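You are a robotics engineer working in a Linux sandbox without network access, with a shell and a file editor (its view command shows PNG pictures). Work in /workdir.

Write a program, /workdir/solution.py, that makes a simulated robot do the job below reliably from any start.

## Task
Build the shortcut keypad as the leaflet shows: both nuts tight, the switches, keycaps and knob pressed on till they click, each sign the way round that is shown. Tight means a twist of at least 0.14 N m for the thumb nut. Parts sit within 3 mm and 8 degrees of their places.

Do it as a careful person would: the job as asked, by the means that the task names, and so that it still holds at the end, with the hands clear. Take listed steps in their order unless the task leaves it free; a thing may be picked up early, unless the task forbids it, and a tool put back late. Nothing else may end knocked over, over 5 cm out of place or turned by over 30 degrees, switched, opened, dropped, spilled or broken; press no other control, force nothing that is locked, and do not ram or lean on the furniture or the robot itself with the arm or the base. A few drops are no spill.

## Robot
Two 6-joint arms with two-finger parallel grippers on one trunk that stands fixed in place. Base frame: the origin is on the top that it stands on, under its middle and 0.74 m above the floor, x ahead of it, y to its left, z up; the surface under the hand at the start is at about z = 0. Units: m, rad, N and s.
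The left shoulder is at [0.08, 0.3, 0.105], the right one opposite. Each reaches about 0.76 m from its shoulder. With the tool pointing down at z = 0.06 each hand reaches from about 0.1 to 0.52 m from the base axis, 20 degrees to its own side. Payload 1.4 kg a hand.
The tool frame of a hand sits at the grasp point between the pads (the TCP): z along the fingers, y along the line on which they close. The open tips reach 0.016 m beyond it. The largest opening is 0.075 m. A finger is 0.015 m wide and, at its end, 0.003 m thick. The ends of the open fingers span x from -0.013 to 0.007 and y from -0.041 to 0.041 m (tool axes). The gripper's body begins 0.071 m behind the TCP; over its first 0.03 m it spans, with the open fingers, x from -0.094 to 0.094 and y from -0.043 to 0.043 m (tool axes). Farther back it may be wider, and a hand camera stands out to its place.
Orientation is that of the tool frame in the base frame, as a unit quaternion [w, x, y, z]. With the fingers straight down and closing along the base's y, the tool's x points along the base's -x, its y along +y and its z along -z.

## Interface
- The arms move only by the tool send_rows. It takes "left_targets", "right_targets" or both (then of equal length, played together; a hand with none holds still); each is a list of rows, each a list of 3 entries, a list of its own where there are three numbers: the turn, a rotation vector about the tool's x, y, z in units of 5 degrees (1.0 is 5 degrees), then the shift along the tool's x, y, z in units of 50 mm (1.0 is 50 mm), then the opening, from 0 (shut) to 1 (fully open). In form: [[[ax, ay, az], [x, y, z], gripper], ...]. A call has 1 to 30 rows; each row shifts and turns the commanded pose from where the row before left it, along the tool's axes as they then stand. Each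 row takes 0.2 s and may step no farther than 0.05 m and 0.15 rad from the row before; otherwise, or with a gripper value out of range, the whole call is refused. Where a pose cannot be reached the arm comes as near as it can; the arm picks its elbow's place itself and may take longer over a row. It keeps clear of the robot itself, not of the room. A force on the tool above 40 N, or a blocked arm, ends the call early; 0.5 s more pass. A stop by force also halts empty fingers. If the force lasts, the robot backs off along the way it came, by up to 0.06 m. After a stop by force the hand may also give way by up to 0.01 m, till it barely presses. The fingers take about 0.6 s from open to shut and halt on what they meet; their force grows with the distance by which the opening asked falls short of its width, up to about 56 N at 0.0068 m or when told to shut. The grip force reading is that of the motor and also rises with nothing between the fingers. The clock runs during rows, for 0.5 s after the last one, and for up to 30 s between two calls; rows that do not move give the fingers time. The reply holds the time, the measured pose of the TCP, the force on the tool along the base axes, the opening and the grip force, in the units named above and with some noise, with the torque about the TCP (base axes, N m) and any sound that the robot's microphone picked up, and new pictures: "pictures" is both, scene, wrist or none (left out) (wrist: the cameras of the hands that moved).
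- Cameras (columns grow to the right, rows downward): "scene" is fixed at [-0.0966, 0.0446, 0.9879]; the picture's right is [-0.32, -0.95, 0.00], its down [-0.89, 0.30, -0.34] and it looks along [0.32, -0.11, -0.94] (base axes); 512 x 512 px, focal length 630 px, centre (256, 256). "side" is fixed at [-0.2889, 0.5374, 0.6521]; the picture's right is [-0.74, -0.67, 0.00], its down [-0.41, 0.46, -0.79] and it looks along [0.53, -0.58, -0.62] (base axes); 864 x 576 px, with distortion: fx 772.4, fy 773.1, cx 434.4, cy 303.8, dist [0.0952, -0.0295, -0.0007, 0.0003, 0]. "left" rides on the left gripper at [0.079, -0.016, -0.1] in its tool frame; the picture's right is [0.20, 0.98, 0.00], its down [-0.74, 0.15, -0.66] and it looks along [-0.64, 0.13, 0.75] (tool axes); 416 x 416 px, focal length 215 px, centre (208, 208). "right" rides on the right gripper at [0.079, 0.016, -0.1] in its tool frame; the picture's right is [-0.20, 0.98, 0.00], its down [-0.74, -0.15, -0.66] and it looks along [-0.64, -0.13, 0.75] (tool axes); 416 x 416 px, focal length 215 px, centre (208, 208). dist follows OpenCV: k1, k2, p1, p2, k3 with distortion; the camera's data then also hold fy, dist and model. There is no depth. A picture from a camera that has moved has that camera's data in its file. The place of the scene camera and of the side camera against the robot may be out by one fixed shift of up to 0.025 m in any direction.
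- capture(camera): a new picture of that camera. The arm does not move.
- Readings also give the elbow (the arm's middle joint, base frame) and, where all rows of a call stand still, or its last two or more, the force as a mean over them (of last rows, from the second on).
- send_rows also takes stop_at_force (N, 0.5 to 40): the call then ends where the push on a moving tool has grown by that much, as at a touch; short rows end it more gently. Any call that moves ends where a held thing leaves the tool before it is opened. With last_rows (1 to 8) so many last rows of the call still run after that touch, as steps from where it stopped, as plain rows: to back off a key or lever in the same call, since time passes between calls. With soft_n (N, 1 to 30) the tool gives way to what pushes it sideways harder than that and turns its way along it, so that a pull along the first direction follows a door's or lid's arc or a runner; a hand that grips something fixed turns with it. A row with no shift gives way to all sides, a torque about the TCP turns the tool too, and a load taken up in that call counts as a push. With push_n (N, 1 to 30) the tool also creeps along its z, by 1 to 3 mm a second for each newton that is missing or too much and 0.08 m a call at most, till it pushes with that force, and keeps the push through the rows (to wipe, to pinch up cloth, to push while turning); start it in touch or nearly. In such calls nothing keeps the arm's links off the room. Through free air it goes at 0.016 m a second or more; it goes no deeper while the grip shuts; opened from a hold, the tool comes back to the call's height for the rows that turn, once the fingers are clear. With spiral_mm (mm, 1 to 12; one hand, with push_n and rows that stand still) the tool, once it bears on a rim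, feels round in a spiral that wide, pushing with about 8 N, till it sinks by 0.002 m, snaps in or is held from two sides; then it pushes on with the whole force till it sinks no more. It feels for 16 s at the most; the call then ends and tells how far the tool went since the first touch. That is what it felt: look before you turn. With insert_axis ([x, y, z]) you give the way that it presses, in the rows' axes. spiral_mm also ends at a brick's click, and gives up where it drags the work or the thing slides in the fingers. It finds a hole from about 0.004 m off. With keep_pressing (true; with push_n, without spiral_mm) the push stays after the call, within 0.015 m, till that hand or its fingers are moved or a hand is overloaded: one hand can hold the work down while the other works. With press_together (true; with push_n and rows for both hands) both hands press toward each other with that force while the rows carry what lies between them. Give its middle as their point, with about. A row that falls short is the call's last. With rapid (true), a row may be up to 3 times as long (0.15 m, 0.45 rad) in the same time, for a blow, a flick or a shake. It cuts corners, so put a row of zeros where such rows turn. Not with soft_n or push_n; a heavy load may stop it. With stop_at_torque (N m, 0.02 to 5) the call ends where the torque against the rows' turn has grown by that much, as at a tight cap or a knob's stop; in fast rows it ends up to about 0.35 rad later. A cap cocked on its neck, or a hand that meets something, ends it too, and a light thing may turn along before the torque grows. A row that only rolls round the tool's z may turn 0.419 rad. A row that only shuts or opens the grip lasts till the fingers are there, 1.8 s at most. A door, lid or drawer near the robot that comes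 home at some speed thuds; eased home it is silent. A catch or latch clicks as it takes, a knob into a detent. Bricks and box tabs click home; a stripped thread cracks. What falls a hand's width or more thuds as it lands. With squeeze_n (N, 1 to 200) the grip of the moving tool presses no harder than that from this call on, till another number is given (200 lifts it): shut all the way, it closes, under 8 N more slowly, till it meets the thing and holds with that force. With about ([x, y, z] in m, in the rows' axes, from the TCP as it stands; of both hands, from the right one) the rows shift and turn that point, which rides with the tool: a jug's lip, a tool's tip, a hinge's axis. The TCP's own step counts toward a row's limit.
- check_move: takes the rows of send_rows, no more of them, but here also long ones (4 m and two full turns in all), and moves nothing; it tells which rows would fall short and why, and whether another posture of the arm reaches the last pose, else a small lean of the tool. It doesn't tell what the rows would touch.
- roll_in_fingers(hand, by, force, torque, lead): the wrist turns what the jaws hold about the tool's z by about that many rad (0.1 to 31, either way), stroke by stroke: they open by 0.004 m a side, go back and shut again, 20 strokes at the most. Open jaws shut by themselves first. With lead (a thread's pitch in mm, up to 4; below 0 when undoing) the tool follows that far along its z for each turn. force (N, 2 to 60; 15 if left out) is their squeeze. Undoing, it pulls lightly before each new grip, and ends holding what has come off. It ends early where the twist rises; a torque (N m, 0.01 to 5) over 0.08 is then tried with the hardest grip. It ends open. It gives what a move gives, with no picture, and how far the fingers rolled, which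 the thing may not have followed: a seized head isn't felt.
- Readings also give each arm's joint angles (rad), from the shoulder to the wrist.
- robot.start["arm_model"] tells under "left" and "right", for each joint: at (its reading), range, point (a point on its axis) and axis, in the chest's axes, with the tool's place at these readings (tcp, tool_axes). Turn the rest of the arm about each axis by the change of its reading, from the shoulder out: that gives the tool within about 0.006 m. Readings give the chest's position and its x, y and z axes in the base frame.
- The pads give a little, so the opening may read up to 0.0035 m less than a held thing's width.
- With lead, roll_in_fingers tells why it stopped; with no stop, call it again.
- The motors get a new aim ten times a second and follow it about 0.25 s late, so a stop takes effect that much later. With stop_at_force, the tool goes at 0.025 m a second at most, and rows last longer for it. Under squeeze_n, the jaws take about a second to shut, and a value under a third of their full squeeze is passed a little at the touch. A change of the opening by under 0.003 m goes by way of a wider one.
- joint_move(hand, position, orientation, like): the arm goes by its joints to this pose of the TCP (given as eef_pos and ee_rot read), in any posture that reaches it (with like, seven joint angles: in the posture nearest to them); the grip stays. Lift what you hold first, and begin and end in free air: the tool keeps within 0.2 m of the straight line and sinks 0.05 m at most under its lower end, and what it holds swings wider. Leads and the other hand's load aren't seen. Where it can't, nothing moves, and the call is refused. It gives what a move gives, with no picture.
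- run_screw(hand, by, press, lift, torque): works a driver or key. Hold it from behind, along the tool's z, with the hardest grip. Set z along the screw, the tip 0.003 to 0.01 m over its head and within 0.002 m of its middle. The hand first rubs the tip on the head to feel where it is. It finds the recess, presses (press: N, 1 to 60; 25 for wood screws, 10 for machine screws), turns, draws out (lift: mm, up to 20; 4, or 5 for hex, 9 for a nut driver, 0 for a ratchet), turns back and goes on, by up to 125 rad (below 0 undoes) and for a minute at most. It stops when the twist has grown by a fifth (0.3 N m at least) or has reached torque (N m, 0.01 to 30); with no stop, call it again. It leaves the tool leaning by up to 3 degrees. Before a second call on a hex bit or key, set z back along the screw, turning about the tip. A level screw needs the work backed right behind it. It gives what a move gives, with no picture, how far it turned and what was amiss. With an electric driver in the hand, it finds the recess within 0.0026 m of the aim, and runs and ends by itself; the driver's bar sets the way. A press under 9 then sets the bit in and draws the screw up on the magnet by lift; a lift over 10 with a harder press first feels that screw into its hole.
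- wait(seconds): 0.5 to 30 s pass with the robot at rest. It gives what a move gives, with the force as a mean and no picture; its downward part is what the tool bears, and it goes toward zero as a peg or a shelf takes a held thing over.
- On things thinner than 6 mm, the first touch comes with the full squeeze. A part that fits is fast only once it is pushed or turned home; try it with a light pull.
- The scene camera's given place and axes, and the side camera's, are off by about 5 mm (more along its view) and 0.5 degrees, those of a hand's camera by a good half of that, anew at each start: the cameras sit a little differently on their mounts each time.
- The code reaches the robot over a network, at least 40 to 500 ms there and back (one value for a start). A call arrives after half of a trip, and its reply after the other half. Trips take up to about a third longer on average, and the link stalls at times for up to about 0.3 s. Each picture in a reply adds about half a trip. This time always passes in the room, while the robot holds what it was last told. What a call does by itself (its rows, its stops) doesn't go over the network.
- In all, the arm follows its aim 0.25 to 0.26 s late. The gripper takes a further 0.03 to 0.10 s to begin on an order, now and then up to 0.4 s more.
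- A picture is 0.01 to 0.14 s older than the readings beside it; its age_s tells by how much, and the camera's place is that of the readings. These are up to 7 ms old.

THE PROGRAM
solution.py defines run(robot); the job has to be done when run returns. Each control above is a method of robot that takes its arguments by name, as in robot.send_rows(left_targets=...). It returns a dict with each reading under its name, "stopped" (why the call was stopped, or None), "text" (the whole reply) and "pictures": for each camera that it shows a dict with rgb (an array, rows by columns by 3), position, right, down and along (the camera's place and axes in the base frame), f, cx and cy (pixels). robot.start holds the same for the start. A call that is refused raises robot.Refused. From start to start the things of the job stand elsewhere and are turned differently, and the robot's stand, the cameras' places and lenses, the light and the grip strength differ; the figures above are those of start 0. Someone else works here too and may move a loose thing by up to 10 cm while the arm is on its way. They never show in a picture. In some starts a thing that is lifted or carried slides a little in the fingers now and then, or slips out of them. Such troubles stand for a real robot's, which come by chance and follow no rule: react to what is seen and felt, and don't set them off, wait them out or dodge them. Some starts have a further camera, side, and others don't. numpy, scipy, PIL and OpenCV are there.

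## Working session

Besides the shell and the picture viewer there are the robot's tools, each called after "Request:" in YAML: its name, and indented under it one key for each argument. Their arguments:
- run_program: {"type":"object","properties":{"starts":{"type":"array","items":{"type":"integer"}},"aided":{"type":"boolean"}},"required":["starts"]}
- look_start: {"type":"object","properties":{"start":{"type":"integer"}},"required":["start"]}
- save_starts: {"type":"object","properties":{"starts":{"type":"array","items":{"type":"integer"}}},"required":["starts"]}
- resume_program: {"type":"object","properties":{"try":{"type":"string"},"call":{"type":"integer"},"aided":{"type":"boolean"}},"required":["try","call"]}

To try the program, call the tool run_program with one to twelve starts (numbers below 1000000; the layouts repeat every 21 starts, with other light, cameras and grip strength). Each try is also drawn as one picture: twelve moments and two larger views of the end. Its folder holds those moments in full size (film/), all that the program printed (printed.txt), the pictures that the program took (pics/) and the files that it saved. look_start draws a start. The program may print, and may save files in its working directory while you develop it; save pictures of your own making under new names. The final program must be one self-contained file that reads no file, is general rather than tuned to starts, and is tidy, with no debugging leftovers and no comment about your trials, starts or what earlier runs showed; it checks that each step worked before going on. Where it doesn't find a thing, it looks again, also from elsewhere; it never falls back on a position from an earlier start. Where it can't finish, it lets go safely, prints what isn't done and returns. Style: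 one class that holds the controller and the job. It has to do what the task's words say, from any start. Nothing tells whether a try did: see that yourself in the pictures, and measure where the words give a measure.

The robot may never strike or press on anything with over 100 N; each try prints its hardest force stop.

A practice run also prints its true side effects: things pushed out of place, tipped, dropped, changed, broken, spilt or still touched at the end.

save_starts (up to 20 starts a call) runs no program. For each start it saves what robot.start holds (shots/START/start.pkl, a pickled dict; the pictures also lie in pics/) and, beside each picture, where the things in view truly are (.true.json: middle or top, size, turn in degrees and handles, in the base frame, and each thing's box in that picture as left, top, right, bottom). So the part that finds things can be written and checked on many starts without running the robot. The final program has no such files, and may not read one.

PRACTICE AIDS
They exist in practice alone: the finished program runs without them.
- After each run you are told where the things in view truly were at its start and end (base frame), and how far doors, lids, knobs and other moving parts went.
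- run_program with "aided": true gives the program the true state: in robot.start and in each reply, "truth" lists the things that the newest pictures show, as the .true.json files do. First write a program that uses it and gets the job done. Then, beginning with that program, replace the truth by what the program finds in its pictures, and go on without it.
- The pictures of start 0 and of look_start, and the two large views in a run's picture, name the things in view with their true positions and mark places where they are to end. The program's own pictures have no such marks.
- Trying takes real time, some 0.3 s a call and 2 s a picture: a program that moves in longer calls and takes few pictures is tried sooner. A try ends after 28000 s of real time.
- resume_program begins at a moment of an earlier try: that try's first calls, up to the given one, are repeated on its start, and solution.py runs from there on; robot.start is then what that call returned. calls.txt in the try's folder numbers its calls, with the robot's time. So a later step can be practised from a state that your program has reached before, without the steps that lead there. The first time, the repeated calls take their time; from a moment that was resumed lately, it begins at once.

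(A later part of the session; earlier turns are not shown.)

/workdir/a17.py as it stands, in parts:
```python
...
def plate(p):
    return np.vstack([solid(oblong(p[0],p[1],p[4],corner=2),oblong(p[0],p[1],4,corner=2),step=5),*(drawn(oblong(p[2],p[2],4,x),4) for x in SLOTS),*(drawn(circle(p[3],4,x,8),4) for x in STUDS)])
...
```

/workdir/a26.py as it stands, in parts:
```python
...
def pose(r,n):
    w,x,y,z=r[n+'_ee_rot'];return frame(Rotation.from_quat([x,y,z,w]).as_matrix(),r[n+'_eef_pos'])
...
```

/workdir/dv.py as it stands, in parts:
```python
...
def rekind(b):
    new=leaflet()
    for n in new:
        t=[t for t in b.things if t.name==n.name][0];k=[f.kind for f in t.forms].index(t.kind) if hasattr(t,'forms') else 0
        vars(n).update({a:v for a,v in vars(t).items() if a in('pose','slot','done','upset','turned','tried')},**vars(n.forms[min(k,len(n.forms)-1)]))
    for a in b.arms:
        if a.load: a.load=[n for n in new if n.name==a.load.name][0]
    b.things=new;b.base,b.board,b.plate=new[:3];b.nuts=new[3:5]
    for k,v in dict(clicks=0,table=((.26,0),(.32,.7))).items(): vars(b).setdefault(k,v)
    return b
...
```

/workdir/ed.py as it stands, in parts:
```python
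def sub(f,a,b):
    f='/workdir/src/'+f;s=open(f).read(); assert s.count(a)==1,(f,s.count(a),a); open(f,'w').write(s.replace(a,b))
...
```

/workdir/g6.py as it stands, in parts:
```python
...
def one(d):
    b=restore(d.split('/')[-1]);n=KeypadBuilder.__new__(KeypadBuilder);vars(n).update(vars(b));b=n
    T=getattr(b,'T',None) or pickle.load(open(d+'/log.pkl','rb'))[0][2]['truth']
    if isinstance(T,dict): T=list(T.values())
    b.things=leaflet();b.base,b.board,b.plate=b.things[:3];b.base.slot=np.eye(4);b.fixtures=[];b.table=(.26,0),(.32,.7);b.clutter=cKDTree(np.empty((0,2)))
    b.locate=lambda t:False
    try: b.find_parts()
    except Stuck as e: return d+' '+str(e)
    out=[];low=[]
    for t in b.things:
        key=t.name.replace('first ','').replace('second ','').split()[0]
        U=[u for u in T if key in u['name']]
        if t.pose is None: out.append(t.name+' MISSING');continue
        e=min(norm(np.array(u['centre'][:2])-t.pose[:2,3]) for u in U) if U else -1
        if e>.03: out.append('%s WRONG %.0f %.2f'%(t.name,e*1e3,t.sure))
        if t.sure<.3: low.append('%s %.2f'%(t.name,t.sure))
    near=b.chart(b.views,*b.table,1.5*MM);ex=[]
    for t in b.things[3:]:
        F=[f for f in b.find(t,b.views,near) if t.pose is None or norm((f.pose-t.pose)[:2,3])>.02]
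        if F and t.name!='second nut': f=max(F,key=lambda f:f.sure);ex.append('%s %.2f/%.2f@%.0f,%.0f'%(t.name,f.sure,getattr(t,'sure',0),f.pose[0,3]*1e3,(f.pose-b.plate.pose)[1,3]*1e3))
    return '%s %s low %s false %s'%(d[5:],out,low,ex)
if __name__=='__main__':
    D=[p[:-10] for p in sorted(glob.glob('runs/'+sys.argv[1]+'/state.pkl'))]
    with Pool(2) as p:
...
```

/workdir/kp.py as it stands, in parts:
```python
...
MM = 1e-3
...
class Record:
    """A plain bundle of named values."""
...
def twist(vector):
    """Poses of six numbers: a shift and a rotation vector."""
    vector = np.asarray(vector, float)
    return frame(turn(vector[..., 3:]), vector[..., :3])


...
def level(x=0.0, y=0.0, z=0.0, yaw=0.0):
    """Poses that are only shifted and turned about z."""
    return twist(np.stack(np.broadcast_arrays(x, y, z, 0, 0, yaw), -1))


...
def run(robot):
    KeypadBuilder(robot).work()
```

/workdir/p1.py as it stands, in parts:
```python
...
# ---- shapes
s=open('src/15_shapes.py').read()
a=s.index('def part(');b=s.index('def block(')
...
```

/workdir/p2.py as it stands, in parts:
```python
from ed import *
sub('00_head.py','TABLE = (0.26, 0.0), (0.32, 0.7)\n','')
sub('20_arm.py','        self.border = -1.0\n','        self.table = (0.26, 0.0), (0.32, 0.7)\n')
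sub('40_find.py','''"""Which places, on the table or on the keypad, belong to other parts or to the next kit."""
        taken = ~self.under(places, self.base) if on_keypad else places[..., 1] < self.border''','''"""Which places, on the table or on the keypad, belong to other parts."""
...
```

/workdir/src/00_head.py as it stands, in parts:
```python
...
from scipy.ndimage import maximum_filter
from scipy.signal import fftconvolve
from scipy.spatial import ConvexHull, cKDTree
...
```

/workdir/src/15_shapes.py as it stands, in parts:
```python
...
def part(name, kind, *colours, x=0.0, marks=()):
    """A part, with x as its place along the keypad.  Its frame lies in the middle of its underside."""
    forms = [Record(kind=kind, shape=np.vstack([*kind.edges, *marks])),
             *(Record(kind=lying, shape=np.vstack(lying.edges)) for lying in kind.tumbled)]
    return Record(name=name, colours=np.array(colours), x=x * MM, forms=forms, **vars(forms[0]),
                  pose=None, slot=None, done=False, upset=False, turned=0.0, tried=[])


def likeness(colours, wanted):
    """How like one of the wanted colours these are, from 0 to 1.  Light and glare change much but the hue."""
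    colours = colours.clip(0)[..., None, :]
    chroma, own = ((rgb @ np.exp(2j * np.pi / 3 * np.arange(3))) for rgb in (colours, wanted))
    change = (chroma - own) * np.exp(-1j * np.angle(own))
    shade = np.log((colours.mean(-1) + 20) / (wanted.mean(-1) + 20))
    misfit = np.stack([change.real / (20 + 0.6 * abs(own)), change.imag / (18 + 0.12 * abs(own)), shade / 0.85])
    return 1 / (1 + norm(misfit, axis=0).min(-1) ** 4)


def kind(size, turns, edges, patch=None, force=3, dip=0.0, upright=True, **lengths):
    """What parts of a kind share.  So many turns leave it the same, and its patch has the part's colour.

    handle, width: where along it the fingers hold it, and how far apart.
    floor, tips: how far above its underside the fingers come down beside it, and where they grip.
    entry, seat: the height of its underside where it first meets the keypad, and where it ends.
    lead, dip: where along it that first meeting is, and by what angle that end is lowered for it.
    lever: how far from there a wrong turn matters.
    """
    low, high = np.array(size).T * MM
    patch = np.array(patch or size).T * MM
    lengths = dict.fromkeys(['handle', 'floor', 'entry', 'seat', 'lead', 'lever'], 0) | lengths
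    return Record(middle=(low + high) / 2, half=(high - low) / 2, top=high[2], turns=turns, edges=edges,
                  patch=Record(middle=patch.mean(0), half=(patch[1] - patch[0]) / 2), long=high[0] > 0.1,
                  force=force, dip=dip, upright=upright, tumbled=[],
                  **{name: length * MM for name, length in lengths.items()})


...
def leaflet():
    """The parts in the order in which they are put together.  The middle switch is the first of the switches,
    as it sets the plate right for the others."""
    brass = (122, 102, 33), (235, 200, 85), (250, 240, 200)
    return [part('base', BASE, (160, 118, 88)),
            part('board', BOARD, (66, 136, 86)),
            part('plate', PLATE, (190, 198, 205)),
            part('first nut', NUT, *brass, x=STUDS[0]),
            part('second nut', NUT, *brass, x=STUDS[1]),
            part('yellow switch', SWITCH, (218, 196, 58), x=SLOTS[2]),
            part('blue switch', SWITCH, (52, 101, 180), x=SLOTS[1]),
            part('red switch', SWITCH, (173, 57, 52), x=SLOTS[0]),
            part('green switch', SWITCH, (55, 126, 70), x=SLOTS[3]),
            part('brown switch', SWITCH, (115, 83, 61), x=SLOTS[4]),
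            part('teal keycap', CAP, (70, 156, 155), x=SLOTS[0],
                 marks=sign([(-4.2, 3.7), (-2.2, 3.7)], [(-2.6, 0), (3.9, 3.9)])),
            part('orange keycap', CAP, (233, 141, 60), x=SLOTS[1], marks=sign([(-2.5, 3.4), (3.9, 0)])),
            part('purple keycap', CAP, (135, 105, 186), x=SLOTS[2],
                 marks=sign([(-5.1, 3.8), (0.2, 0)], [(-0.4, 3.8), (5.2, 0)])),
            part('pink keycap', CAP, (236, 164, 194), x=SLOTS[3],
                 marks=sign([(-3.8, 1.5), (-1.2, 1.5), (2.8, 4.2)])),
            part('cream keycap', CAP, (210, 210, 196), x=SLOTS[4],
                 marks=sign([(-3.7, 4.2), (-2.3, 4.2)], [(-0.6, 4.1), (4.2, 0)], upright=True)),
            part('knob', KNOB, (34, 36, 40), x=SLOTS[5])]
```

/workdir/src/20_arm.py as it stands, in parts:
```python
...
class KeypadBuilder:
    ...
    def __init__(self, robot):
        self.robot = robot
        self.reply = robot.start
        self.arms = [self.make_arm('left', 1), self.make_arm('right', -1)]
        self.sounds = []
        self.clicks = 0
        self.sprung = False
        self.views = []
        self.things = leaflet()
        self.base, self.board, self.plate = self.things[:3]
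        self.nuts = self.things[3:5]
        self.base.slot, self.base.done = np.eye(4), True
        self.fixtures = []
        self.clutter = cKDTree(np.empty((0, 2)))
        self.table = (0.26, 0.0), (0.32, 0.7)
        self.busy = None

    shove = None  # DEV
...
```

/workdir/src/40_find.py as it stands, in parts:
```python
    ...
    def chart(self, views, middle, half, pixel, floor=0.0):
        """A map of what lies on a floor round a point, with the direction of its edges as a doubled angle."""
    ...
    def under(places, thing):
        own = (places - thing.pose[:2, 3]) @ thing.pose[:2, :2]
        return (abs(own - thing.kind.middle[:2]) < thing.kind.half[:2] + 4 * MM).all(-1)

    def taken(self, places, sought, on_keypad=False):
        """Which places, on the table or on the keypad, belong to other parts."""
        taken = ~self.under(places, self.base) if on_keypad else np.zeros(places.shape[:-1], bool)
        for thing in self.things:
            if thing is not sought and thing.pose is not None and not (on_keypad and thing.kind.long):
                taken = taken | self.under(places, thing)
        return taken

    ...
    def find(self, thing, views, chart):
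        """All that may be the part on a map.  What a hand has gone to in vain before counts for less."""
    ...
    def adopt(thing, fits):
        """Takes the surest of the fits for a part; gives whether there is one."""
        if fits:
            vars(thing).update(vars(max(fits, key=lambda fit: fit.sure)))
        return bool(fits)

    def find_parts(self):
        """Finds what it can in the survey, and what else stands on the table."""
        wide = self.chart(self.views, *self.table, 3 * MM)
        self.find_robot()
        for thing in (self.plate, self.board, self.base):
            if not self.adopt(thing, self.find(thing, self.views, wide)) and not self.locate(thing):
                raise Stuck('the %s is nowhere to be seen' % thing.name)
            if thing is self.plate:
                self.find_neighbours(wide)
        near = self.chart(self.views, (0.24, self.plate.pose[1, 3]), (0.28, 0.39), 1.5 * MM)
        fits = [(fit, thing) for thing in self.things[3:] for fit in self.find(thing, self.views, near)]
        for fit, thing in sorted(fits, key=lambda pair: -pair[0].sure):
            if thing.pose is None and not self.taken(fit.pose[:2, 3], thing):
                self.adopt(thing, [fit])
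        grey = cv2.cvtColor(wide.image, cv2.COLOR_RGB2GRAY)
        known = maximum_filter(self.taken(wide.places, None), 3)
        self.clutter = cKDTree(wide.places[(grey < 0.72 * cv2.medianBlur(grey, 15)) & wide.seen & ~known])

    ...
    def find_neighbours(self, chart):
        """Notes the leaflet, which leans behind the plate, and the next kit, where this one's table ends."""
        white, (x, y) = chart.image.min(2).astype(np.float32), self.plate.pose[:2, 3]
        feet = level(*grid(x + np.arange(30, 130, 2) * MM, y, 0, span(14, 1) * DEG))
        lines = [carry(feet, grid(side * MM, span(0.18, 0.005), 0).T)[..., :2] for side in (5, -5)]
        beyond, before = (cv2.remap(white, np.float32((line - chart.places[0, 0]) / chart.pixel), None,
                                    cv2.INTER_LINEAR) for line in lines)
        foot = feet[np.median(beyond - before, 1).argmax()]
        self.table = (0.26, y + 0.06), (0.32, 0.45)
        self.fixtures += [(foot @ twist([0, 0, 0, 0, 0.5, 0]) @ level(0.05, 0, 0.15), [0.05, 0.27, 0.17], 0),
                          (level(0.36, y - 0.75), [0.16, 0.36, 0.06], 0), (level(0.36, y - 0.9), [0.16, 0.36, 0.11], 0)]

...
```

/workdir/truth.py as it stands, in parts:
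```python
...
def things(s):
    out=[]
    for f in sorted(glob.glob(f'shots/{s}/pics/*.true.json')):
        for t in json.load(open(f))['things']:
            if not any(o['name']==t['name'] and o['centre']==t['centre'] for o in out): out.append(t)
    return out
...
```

View /workdir/view/a.png

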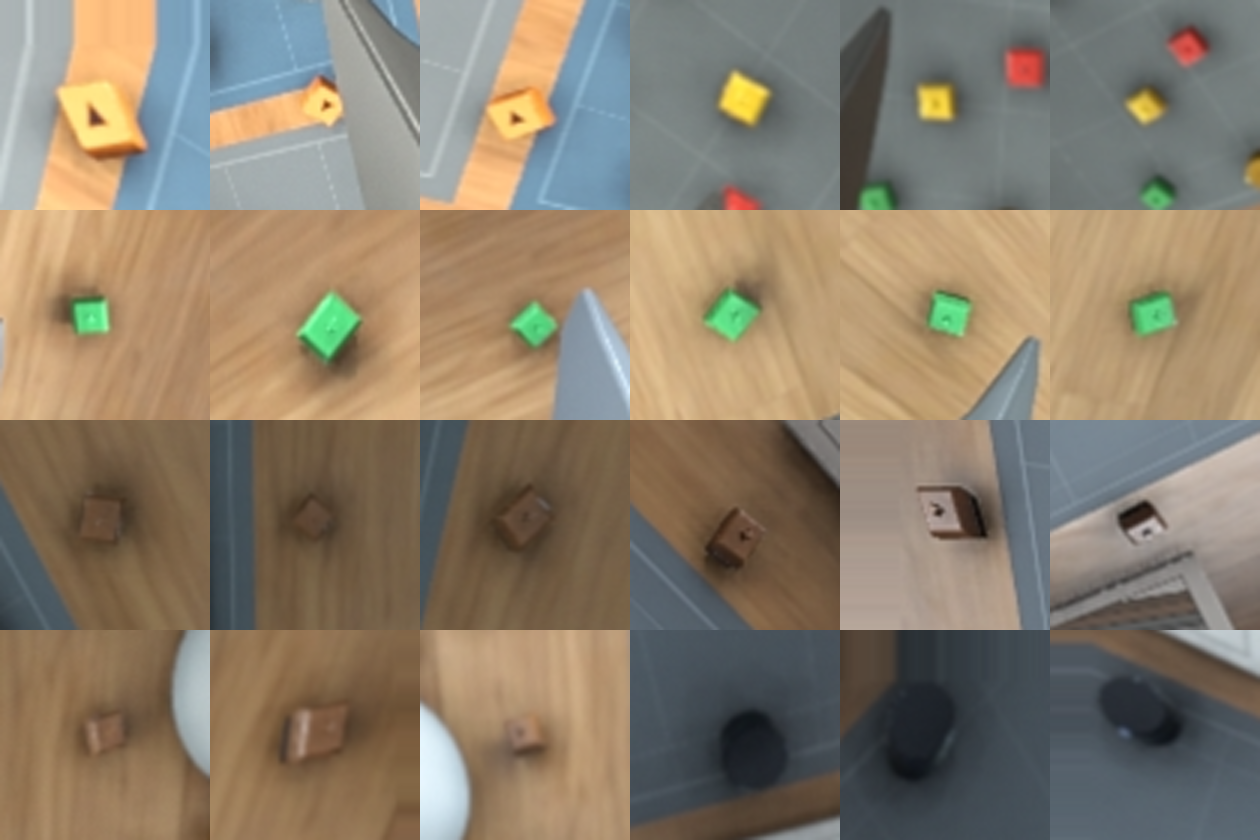

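```bash
cd /workdir; cat /tmp/bash_jobs.1000/8c6d2ea79bc4/stdout | tail -n +13; kill -- -$(cat /tmp/bash_jobs.1000/8c6d2ea79bc4/pid) 2>/dev/null; cat > p4.py <<'E'
from ed import *
sub('15_shapes.py','''    return Record(name=name, colours=np.array(colours), x''','''    exposed = np.vstack([gain * np.array(colours) for gain in (1, 1.3, 1.65)]).clip(0, 255)
    return Record(name=name, colours=exposed, x''')
sub('15_shapes.py',"brass = (122, 102, 33), (235, 200, 85), (250, 240, 200)","brass = (122, 102, 33), (230, 200, 105)")
sub('40_find.py',"near = self.chart(self.views, (0.24, self.plate.pose[1, 3]), (0.28, 0.39), 1.5 * MM)","near = self.chart(self.views, *self.table, 1.5 * MM)")
sub('40_find.py','''belong to other parts."""
        taken = ~self.under(places, self.base) if on_keypad else np.zeros(places.shape[:-1], bool)''','''belong to other parts or to the leaflet."""
        taken = ~self.under(places, self.base) if on_keypad else (places - self.rear[:2, 3]) @ self.rear[:2, 0] > 0''')
sub('40_find.py','''        foot = feet[np.median(beyond - before, 1).argmax()]
''','''        self.rear = feet[np.median(beyond - before, 1).argmax()]
''')
sub('40_find.py',"[(foot @ twist([0, 0, 0, 0, 0.5, 0])","[(self.rear @ twist([0, 0, 0, 0, 0.5, 0])")
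sub('20_arm.py','        self.table = (0.26, 0.0), (0.32, 0.7)\n','        self.table = (0.26, 0.0), (0.32, 0.7)\n        self.rear = level(0.6)\n')
s=open('dv.py').read().replace("dict(clicks=0,","dict(rear=level(.6),clicks=0,");open('dv.py','w').write(s)
s=open('g6.py').read().replace("    near=b.chart(b.views,*b.table,1.5*MM);ex=[]\n    for t in b.things[3:]:","    ex=[]\n    for t in []:").replace("b.locate=","b.rear=level(.6);b.locate=").replace("for p in sorted(glob.glob('runs/'+sys.argv[1]+'/state.pkl'))","for a in sys.argv[1:] for p in sorted(glob.glob('runs/'+a+'/state.pkl'))").replace("return '%s %s low %s false %s'%(d[5:],out,low,ex)","return '%s %s low %s rear %.0f maxx %.0f'%(d[5:],out,low,b.rear[0,3]*1e3,max(((t.pose-b.rear)[:2,3]@b.rear[:2,0])*1e3 for t in b.things[3:] if t.pose is not None))");open('g6.py','w').write(s)
E
python p4.py; ./mk.sh; time python g6.py 053_start79 '053_start8[0-5]' 053_start76
```

```text
053_start79 [] low [] rear 494 maxx -52
053_start80 [] low [] rear 475 maxx -86
053_start81 [] low ['brown switch 0.25'] rear 496 maxx -38
053_start82 [] low ['brown switch 0.24'] rear 504 maxx -35
053_start83 ['pink keycap WRONG 127 0.48', 'cream keycap WRONG 311 0.24'] low ['cream keycap 0.24'] rear 475 maxx -23
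053_start84 ['pink keycap WRONG 64 0.50', 'cream keycap WRONG 122 0.27'] low ['brown switch 0.26', 'cream keycap 0.27', 'knob 0.26'] rear 436 maxx -31
053_start85 ['brown switch WRONG 520 0.51', 'orange keycap MISSING'] low [] rear 501 maxx -48
053_start76 ['pink keycap WRONG 93 0.50', 'cream keycap WRONG 243 0.24'] low ['cream keycap 0.24'] rear 442 maxx -54
real	3m5.879s
user	5m51.805s
sys	0m8.893s
```

```bash
cd /workdir; cat > p5.py <<'E'
from ed import *
sub('15_shapes.py','''    exposed = np.vstack([gain * np.array(colours) for gain in (1, 1.3, 1.65)]).clip(0, 255)
    return Record(name=name, colours=exposed, x''','''    return Record(name=name, colours=np.array(colours), x''')
s=open('src/15_shapes.py').read();a=s.index('def likeness');b=s.index('def kind(')
s=s[:a]+'''def likeness(colours, wanted):
    """How like one of the wanted colours these are, from 0 to 1.  Light changes much but the hue, and that too
    where it overexposes the picture."""
    colours, best = np.float32(colours).clip(0), np.inf
    hues = np.complex64(np.exp(2j * np.pi / 3 * np.arange(3)))
    chroma, shade = colours @ hues, np.log(colours.mean(-1) + 20)
    for colour, gain in itertools.product(wanted, (1, 1.3, 1.65)):
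        exposed = np.minimum(gain * colour, 255)
        own = exposed @ hues
        change = (chroma - own) * np.exp(-1j * np.angle(own))
        best = np.minimum(best, (change.real / (20 + 0.6 * abs(own))) ** 2 + (change.imag / (18 + 0.12 * abs(own))) ** 2
                          + ((shade - np.log(exposed.mean() + 20)) / 0.85) ** 2 + (np.log(gain) / 0.8) ** 2)
    return 1 / (1 + best ** 2)


'''+s[b:];open('src/15_shapes.py','w').write(s)
sub('40_find.py','''        fits = [(fit, thing) for thing in self.things[3:] for fit in self.find(thing, self.views, near)]
        for fit, thing in sorted(fits, key=lambda pair: -pair[0].sure):
            if thing.pose is None and not self.taken(fit.pose[:2, 3], thing):
                self.adopt(thing, [fit])
''','''        self.assign(self.things[3:], [self.find(thing, self.views, near) for thing in self.things[3:]])
''')
sub('40_find.py','''    def find_parts(self):''','''    def assign(self, things, options):
        """Gives each part one of its fits, so that no two share a place and all together are surest."""
        places = np.array([fit.pose[:2, 3] for fits in options for fit in fits]).reshape(-1, 2)
        places = [place for i, place in enumerate(places) if (norm(places[:i] - place, axis=1) > 14 * MM).all()]
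        table = [[[fit for fit in fits if norm(fit.pose[:2, 3] - place) < 14 * MM] for place in places]
                 for fits in options]
        merits = [[max([fit.sure - 0.2 for fit in fits], default=0) for fits in row] for row in table]
        for row, column in zip(*linear_sum_assignment(merits, maximize=True)):
            self.adopt(things[row], table[row][column])

    def find_parts(self):''')
sub('00_head.py','from scipy.signal','from scipy.optimize import linear_sum_assignment\nfrom scipy.signal')
E
python p5.py; ./mk.sh; python - <<'E'
import cProfile,pstats,g6
cProfile.run("print(g6.one('runs/053_start83'))",'/tmp/prof')
pstats.Stats('/tmp/prof').sort_stats('cumtime').print_stats(22)
E
```

```text
053_start83 [] low [] rear 475 maxx -23
Tue Dec 22 06:42:18 2026    /tmp/prof

         2776987 function calls (2776979 primitive calls) in 48.450 seconds

   Ordered by: cumulative time
   List reduced from 367 to 22 due to restriction <22>

   ncalls  tottime  percall  cumtime  percall filename:lineno(function)
        1    0.000    0.000   48.450   48.450 {built-in method builtins.exec}
        1    0.007    0.007   48.450   48.450 <string>:1(<module>)
        1    0.032    0.032   48.443   48.443 /workdir/g6.py:4(one)
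        1    0.002    0.002   48.330   48.330 /workdir/kp.py:931(find_parts)
       16    0.012    0.001   45.220    2.826 /workdir/kp.py:902(find)
      210    0.040    0.000   36.490    0.174 /workdir/kp.py:662(search)
       60    0.009    0.000   28.214    0.470 /workdir/kp.py:864(examine_small)
      420    3.453    0.008   25.594    0.061 /workdir/kp.py:647(score)
      630    0.966    0.002   10.822    0.017 /workdir/kp.py:670(track)
     4496    2.958    0.001   10.769    0.002 /workdir/kp.py:639(visible)
       12    0.003    0.000    9.626    0.802 /workdir/kp.py:877(examine_long)
    15782    3.595    0.000    7.277    0.000 /workdir/kp.py:597(project)
    40737    6.522    0.000    6.522    0.000 {method 'reduce' of 'numpy.ufunc' objects}
        3    0.279    0.093    6.041    2.014 /workdir/kp.py:830(spot_long)
    28002    5.718    0.000    5.875    0.000 /workdir/kp.py:131(carry)
      496    0.010    0.000    4.964    0.010 /workdir/kp.py:157(correlate)
     3564    1.105    0.000    4.746    0.001 /workdir/kp.py:622(find_edges)
```

```bash
cd /workdir; ls; wc -l src/*.py; cat mk.sh; cat solution.py | head -20
```

```text
__pycache__
a1.py
a10.py
a11.py
a12.py
a13.py
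a14.py
a15.py
a16.py
a17.py
a18.py
a19.py
a2.py
a20.py
a21.py
a22.py
a23.py
a24.py
a25.py
a26.py
a27.py
a3.py
a4.py
a5.py
a6.py
a7.py
a8.py
a9.py
ba.py
base.pkl
base.py
board.pkl
cal0.pkl
calib0.py
ctl.py
dev.py
dv.py
e1.py
e2.py
e3.py
e4.py
e5.py
ed.py
fake.py
finger.pkl
g1.py
g2.py
g3.py
g4.py
g5.py
g6.py
g7.py
hard.pkl
hop.py
hs.py
kp.py
last.py
lg.py
lg2.py
lr.py
lv.sh
meds.pkl
mk.sh
mont.py
o.txt
o1.pkl
o1.py
o1.txt
o2.pkl
o2.txt
p1.py
p2.py
p3.py
p4.py
p5.py
pics
plate.pkl
q1.py
q2.py
q3.py
q4.py
q5.py
q6.py
q7.py
q8.py
rp.py
runs
shots
sm.py
small.pkl
solution.py
src
src_053
src_old6
st
start0
t1.py
t10.py
t11.py
t12.py
t13.py
t14.py
t15.py
t16.py
t17.py
t18.py
t19.py
t2.py
t20.py
t21.py
t22.py
t3.py
t4.py
t5.py
t6.py
t7.py
t8.py
t9.py
truth.py
vf.py
view
views0.pkl
vis0.py
x1.py
x2.py
x3.py
   69 src/00_head.py
   89 src/10_math.py
  162 src/15_shapes.py
  255 src/20_arm.py
  218 src/30_camera.py
  207 src/40_find.py
  176 src/50_plan.py
  441 src/60_handle.py
   99 src/70_job.py
 1716 total
#!/bin/sh
cd /workdir; cat src/*.py > kp.py; python3 -m pyflakes kp.py 2>/dev/null; python3 -c "import kp"
import sys,os;sys.path.insert(0,'/workdir')
from x3 import *
def run(robot): session(robot,resume=('053_start84','board'),job=job)
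```

```bash
cd /workdir; cat src/00_head.py src/10_math.py src/15_shapes.py
```

```text
"""Builds the shortcut keypad with two soft arms and their hand cameras.

Lengths are in m and angles in rad, except in the tables of shapes, which are in mm.
A pose is a 4 x 4 matrix.  The keypad's frame lies on the table midway between its studs,
with x toward the knob and y away from the wooden strip.
"""
import itertools
import re
from collections import Counter

import cv2
import numpy as np
from numpy.linalg import inv, norm
from scipy.ndimage import maximum_filter
from scipy.optimize import linear_sum_assignment
from scipy.signal import fftconvolve
from scipy.spatial import ConvexHull, cKDTree
from scipy.spatial.transform import Rotation

MM = 1e-3
DEG = np.pi / 180
JOINTS = [0, 1, 3, 4, 5, 6]
FULL_GAP = 0.075
FLAT = [0, 0, 1, 0, 0, -1]
DOWN = np.diag([-1.0, 1.0, -1.0, 1.0])

# Friction: how far a joint trails its aim while it moves, and how far it may at rest.
SLIDE = np.array([3.5, 7, 4.5, 5, 5, 5]) * 1e-3
STICK = np.array([8, 18, 10, 13, 13, 13]) * 1e-3
BACKLASH = np.array([2.2, 0, 0, 0, 0, 0]) * 1e-3
STIFFNESS = np.array([80, 80, 80, 10, 10, 10])
LINK_MASSES = np.array([0, 1.3, 1.2, 0.4, 0.4, 0.7])

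# Errors of an arm, usual value and spread.  The rows: joint offsets, sag per N m of gravity,
# twist of the arm's foot, twist of the camera's mount.
USUAL_ERRORS = np.array([[0, 0, 24, 0, 0, 0], [0, 1.2, 0, 24, 35, 0],
                         [0, 0, 0, 0, -14, 0], [0, 0, 0, 0, 0, 0]]) * 1e-3
ERROR_SPREAD = np.array([[25, 20, 20, 55, 40, 35], [0, 1, 1.5, 6, 10, 0],
                         [8, 8, 6, 8, 8, 0], [0.4, 0.4, 0.4, 3, 3, 3]]) * 1e-3

# Joint angles of the views over the table; the same angles give the mirrored pose on the right.
SURVEY = [[-0.9, -0.4, 1.9, 1.4, 1.8, -1.7], [-0.1, -0.3, 1.9, 1.4, 1.9, -1.5],
          [0.9, 0.0, 1.8, 1.3, 2.0, -1.8], [1.1, -0.3, 1.9, 1.4, 1.7, -1.3],
          [0.9, 0.4, 1.2, 1.35, 1.6, 0.0], [0.6, -0.2, 1.9, 1.3, 1.3, 1.4],
          [0.5, -0.3, 2.0, 1.3, 1.1, 1.9], [0.3, -0.3, 2.0, 1.3, 1.3, 1.8],
          [-0.7, -0.3, 1.9, 1.0, 1.3, 1.8], [-0.9, 0.0, 1.8, 1.3, 1.1, 1.7],
          [-1.6, -0.3, 2.0, 1.3, 1.2, 1.5], [-1.3, -0.3, 1.8, 1.4, 1.3, 1.1]]
PARK = np.array([-0.9, -0.1, 1.7, 1.4, 1.57, 0.0])

# Outlines of the left hand's fingers as its camera sees them: x, outward from the pad, z.
FINGERS = np.array([[[13.1, 15.9, -47.7], [9.7, 6.2, -17.2], [5.2, 3.1, 15.2],
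                     [5.2, 0.3, 15.2], [-8.3, -0.1, 11.6], [-41.0, 0.8, -36.6]],
                    [[12.8, 13.4, -48.1], [9.5, 4.6, -16.4], [5.8, 2.9, 14.8],
                     [5.8, 0.1, 14.8], [-7.2, 0.4, 15.3], [-41.9, -0.5, -36.1]]]) * MM
# Cross sections of a finger from its tip up: z, least x, greatest x, thickness.
FINGER_SECTIONS = np.array([[15.2, -8, 5.5, 3], [-17, -29, 9.6, 5.5],
                            [-48, -46, 13, 15], [-68, -50, 16, 29]]) * MM
TIP = 15.2 * MM
PAD = -1.3 * MM
TIPS = np.array([[-1, 0, 0, PAD], [0, 1, 0, 0], [0, 0, -1, TIP], [0, 0, 0, 1]])
LOOKOUT = 52 * MM
LEAN = 9 * DEG
CRUISE = 0.085
OPENING = 15 * MM
HOVER = 35 * MM
GIVE = 0.1 * MM
TIGHT = 0.3
DIAGONALS = np.array([[1, 1], [-1, -1], [1, -1], [-1, 1]]) / np.sqrt(2)
ROLL = 72 * DEG


class Record:
    """A plain bundle of named values."""

    def __init__(self, **values):
        vars(self).update(values)


def turn(vector):
    """Rotation matrices of rotation vectors."""
    vector = np.asarray(vector, float)
    angle = norm(vector, axis=-1)[..., None, None] + 1e-30
    skew = np.cross(np.eye(3), vector[..., None, :]) / angle
    return np.eye(3) + np.sin(angle) * skew + (1 - np.cos(angle)) * skew @ skew


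def frame(rotation, position):
    """Poses of rotations and positions."""
    rotation, position = np.asarray(rotation, float), np.asarray(position, float)
    pose = np.zeros(np.broadcast_shapes(rotation.shape[:-2], position.shape[:-1]) + (4, 4))
    pose[..., :3, :3], pose[..., :3, 3], pose[..., 3, 3] = rotation, position, 1
    return pose


def twist(vector):
    """Poses of six numbers: a shift and a rotation vector."""
    vector = np.asarray(vector, float)
    return frame(turn(vector[..., 3:]), vector[..., :3])


def untwist(pose):
    return np.r_[pose[:3, 3], Rotation.from_matrix(pose[:3, :3]).as_rotvec()]


def level(x=0.0, y=0.0, z=0.0, yaw=0.0):
    """Poses that are only shifted and turned about z."""
    return twist(np.stack(np.broadcast_arrays(x, y, z, 0, 0, yaw), -1))


def heading(pose):
    return np.arctan2(pose[..., 1, 0], pose[..., 0, 0])


def wrap(angle):
    return (angle + np.pi) % (2 * np.pi) - np.pi


def levelled(pose):
    return level(*pose[:3, 3], heading(pose))


def at_height(pose, z):
    return level(0, 0, z - pose[2, 3]) @ pose


def backed(tool, distance):
    """A pose of the tool, drawn back along its fingers."""
    return tool @ level(z=-distance)


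def carry(pose, points):
    """The points of a frame, seen from outside it."""
    return points @ np.swapaxes(pose[..., :3, :3], -1, -2) + pose[..., None, :3, 3]


def unit(vectors):
    return vectors / (norm(vectors, axis=-1, keepdims=True) + 1e-12)


def span(half, step):
    """Even steps from -half to half."""
    return np.linspace(-half, half, 2 * round(half / step) + 1)


def grid(*ranges):
    """All combinations of the ranges' values, one row for each range."""
    return np.reshape(np.meshgrid(*ranges, indexing='ij'), (len(ranges), -1))


def edge_points(corners, counts):
    """Points spread along a line through the corners, each with the line's direction."""
    points = [a + np.outer((np.arange(n) + 1) / (n + 1), b - a)
              for a, b, n in zip(corners, corners[1:], counts)]
    return np.vstack(points), np.repeat(unit(np.diff(corners, axis=0)), counts, axis=0)


def correlate(image, kernel):
    return fftconvolve(image, kernel[::-1, ::-1].conj(), 'same').real


def oblong(length, width, z=0.0, x=0.0, y=0.0, corner=0.0):
    """The corners of a rectangle, which may be cut off."""
    a, b = length / 2, width / 2
    half = [[a, corner - b], [a, b - corner], [a - corner, b], [corner - a, b]] if corner else [[a, -b], [a, b]]
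    return np.array([[x + sign * u, y + sign * v, z] for sign in (1, -1) for u, v in half])


def circle(diameter, z=0.0, x=0.0, count=24):
    angles = np.arange(count) * 2 * np.pi / count
    return np.c_[x + diameter / 2 * np.cos(angles), diameter / 2 * np.sin(angles), np.full(count, z)]


def drawn(corners, step=1.5, facing=1):
    """The edges of a flat figure that faces up or down.  Each row holds a point, the edge's direction and two
    normals; the point shows where just one of these faces the camera."""
    corners = np.vstack([corners, corners[0]])
    points, tangents = edge_points(corners, np.ceil(norm(np.diff(corners, axis=0), axis=1) / step).astype(int))
    return np.c_[points * MM, tangents, np.tile([0, 0, facing, 0, 0, -1], (len(points), 1))]


def solid(*rings, step=1.5):
    """The edges of the convex body round these corners; each one shows only where it is on the outline."""
    hull, rows = ConvexHull(np.vstack(rings)), []
    normals = hull.equations[:, :3]
    for face, corner in np.ndindex(hull.neighbors.shape):
        other, ends = hull.neighbors[face, corner], hull.points[np.delete(hull.simplices[face], corner)]
        if other > face and normals[face] @ normals[other] < 0.999:
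            points, tangents = edge_points(ends, [int(np.ceil(norm(ends[1] - ends[0]) / step))])
            rows.append(np.c_[points * MM, tangents, np.tile(np.r_[normals[face], normals[other]], (len(points), 1))])
    return np.vstack(rows)


def sign(*halves, upright=False):
    """The edges of a keycap's sign, from one half of each of its figures."""
    figures = [np.array(half + [(x, -y) for x, y in half[::-1] if y]) for half in halves]
    return [drawn(np.c_[figure[:, ::-1] if upright else figure, [10.2] * len(figure)], 1.2) for figure in figures]


def part(name, kind, *colours, x=0.0, marks=()):
    """A part, with x as its place along the keypad.  Its frame lies in the middle of its underside."""
    forms = [Record(kind=kind, shape=np.vstack([*kind.edges, *marks])),
             *(Record(kind=lying, shape=np.vstack(lying.edges)) for lying in kind.tumbled)]
    return Record(name=name, colours=np.array(colours), x=x * MM, forms=forms, **vars(forms[0]),
                  pose=None, slot=None, done=False, upset=False, turned=0.0, tried=[])


def likeness(colours, wanted):
    """How like one of the wanted colours these are, from 0 to 1.  Light changes much but the hue, and that too
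    where it overexposes the picture."""
    colours, best = np.float32(colours).clip(0), np.inf
    hues = np.complex64(np.exp(2j * np.pi / 3 * np.arange(3)))
    chroma, shade = colours @ hues, np.log(colours.mean(-1) + 20)
    for colour, gain in itertools.product(wanted, (1, 1.3, 1.65)):
        exposed = np.minimum(gain * colour, 255)
        own = exposed @ hues
        change = (chroma - own) * np.exp(-1j * np.angle(own))
        best = np.minimum(best, (change.real / (20 + 0.6 * abs(own))) ** 2 + (change.imag / (18 + 0.12 * abs(own))) ** 2
                          + ((shade - np.log(exposed.mean() + 20)) / 0.85) ** 2 + (np.log(gain) / 0.8) ** 2)
    return 1 / (1 + best ** 2)


def kind(size, turns, edges, patch=None, force=3, dip=0.0, upright=True, **lengths):
    """What parts of a kind share.  So many turns leave it the same, and its patch has the part's colour.

    handle, width: where along it the fingers hold it, and how far apart.
    floor, tips: how far above its underside the fingers come down beside it, and where they grip.
    entry, seat: the height of its underside where it first meets the keypad, and where it ends.
    lead, dip: where along it that first meeting is, and by what angle that end is lowered for it.
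    lever: how far from there a wrong turn matters.
    """
    low, high = np.array(size).T * MM
    patch = np.array(patch or size).T * MM
    lengths = dict.fromkeys(['handle', 'floor', 'entry', 'seat', 'lead', 'lever'], 0) | lengths
    return Record(middle=(low + high) / 2, half=(high - low) / 2, top=high[2], turns=turns, edges=edges,
                  patch=Record(middle=patch.mean(0), half=(patch[1] - patch[0]) / 2), long=high[0] > 0.1,
                  force=force, dip=dip, upright=upright, tumbled=[],
                  **{name: length * MM for name, length in lengths.items()})


def tumbled(upright, angle, *edges):
    """The kind that a part belongs to when it has rolled over by so many degrees, with its top toward x."""
    shape = np.vstack(edges).reshape(-1, 4, 3)
    flat = abs(shape[:, 2:, 2]).min(1) == 1
    shape = shape @ turn([0, angle * DEG, 0]).T
    shape[flat, 3] = [0, 0, -1]
    low, high = shape[:, 0].min(0), shape[:, 0].max(0)
    shape[:, 0] -= [(low[0] + high[0]) / 2, 0, low[2]]
    turns = 1 if angle < 180 else upright.turns and 4
    return kind(block(*(high - low) / MM), turns, [shape.reshape(-1, 12)], upright=False,
                width=upright.width / MM, tips=1.5)


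def block(length, width, height):
    return [(-length / 2, length / 2), (-width / 2, width / 2), (0, height)]


SLOTS = [-60, -36, -12, 12, 36, 60]
STUDS = [-95, 95]
BASE = kind([(-113, 113), (-45, 29), (0, 12)], 1,
            [solid(oblong(222, 72, 3, y=-8), oblong(224.7, 74, 12.7, y=-8), step=6),
             drawn(np.array([[-112, -31, 13.2], [112, -31, 13.2]]), 12),
             *(solid(circle(13, 14.5, x, 16), circle(13, 18, x, 16), step=2) for x in STUDS),
             *(solid(circle(5.2, 19, x, 12), circle(5.2, 36.2, x, 12)) for x in STUDS)],
            patch=[(-113, 113), (-44, -31), (0, 12)])
BOARD = kind(block(210, 44, 2), 1,
             [solid(oblong(209.8, 43.8, 0), oblong(209.8, 43.8, 2), step=5),
              *(drawn(oblong(4.5, 2.8, 2, x, 13), 2.5) for x in SLOTS),
              *(drawn(oblong(2.8, 2.8, 2, x)) for x in SLOTS[:5]),
              solid(oblong(11.3, 11.3, 2, SLOTS[5]), oblong(11.3, 11.3, 8.8, SLOTS[5]), step=2),
              solid(circle(6, 9, SLOTS[5], 12), circle(6, 18, SLOTS[5], 12), step=2),
              *(drawn(circle(13, 3.5, x, 16), 4) for x in STUDS)],
             handle=SLOTS[5], width=11.3, tips=3, floor=2, entry=37, seat=18, force=5,
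             lead=STUDS[1], dip=1.5 * DEG, lever=50)
PLATE = kind(block(214, 48, 4), 2,
             [drawn(oblong(214, 48, 4, corner=2), 5),
              *(drawn(oblong(14.2, 14.2, 4, x), 4) for x in SLOTS),
              *(drawn(circle(5.8, 4, x, 8), 4) for x in STUDS)],
             width=48, tips=-4, entry=37, seat=21, force=6, lever=107)
NUT = kind(block(21, 21, 13), 0,
           [solid(circle(21.5, 3.3), circle(21.5, 12.8), step=3), drawn(circle(5.4, 12.8, 0, 8), 4)],
           width=21.5, tips=4, entry=37, seat=29.7)
SWITCH = kind(block(15, 15, 16), 4,
              [solid(oblong(13.4, 13.4), oblong(15.8, 15.8, 8.5), oblong(12.3, 12.3, 12), step=2)],
              width=15.5, tips=6.4, entry=25, seat=19.7, force=11, lever=7.5)
CAP = kind(block(17.5, 17.5, 11), 1,
           [solid(oblong(18.5, 18.5, corner=1), oblong(15.5, 15.5, 10, corner=1), step=2)],
           width=18, tips=3, entry=35.3, seat=31.5, force=8, lever=9)
KNOB = kind(block(21, 21, 17), 0, [solid(circle(21.2), circle(21, 15.8), step=3)],
            width=21, tips=5, entry=36, seat=26, force=12)
NUT.tumbled = [tumbled(NUT, angle, *NUT.edges) for angle in (90, 180)]
SWITCH.tumbled = [tumbled(SWITCH, 90, *SWITCH.edges)]
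CAP.tumbled = [tumbled(CAP, angle, *CAP.edges) for angle in (98.5, 180)]
KNOB.tumbled = [tumbled(KNOB, angle, *KNOB.edges) for angle in (90, 180)]
MAST = solid(circle(100, 0, count=32), circle(100, 42, count=32), step=5)


def leaflet():
    """The parts in the order in which they are put together.  The middle switch is the first of the switches,
    as it sets the plate right for the others."""
    brass = (122, 102, 33), (230, 200, 105)
    return [part('base', BASE, (160, 118, 88)),
            part('board', BOARD, (66, 136, 86)),
            part('plate', PLATE, (190, 198, 205)),
            part('first nut', NUT, *brass, x=STUDS[0]),
            part('second nut', NUT, *brass, x=STUDS[1]),
            part('yellow switch', SWITCH, (218, 196, 58), x=SLOTS[2]),
            part('blue switch', SWITCH, (52, 101, 180), x=SLOTS[1]),
            part('red switch', SWITCH, (173, 57, 52), x=SLOTS[0]),
            part('green switch', SWITCH, (55, 126, 70), x=SLOTS[3]),
            part('brown switch', SWITCH, (115, 83, 61), x=SLOTS[4]),
            part('teal keycap', CAP, (70, 156, 155), x=SLOTS[0],
                 marks=sign([(-4.2, 3.7), (-2.2, 3.7)], [(-2.6, 0), (3.9, 3.9)])),
            part('orange keycap', CAP, (233, 141, 60), x=SLOTS[1], marks=sign([(-2.5, 3.4), (3.9, 0)])),
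            part('purple keycap', CAP, (135, 105, 186), x=SLOTS[2],
                 marks=sign([(-5.1, 3.8), (0.2, 0)], [(-0.4, 3.8), (5.2, 0)])),
            part('pink keycap', CAP, (236, 164, 194), x=SLOTS[3],
                 marks=sign([(-3.8, 1.5), (-1.2, 1.5), (2.8, 4.2)])),
            part('cream keycap', CAP, (210, 210, 196), x=SLOTS[4],
                 marks=sign([(-3.7, 4.2), (-2.3, 4.2)], [(-0.6, 4.1), (4.2, 0)], upright=True)),
            part('knob', KNOB, (34, 36, 40), x=SLOTS[5])]
```

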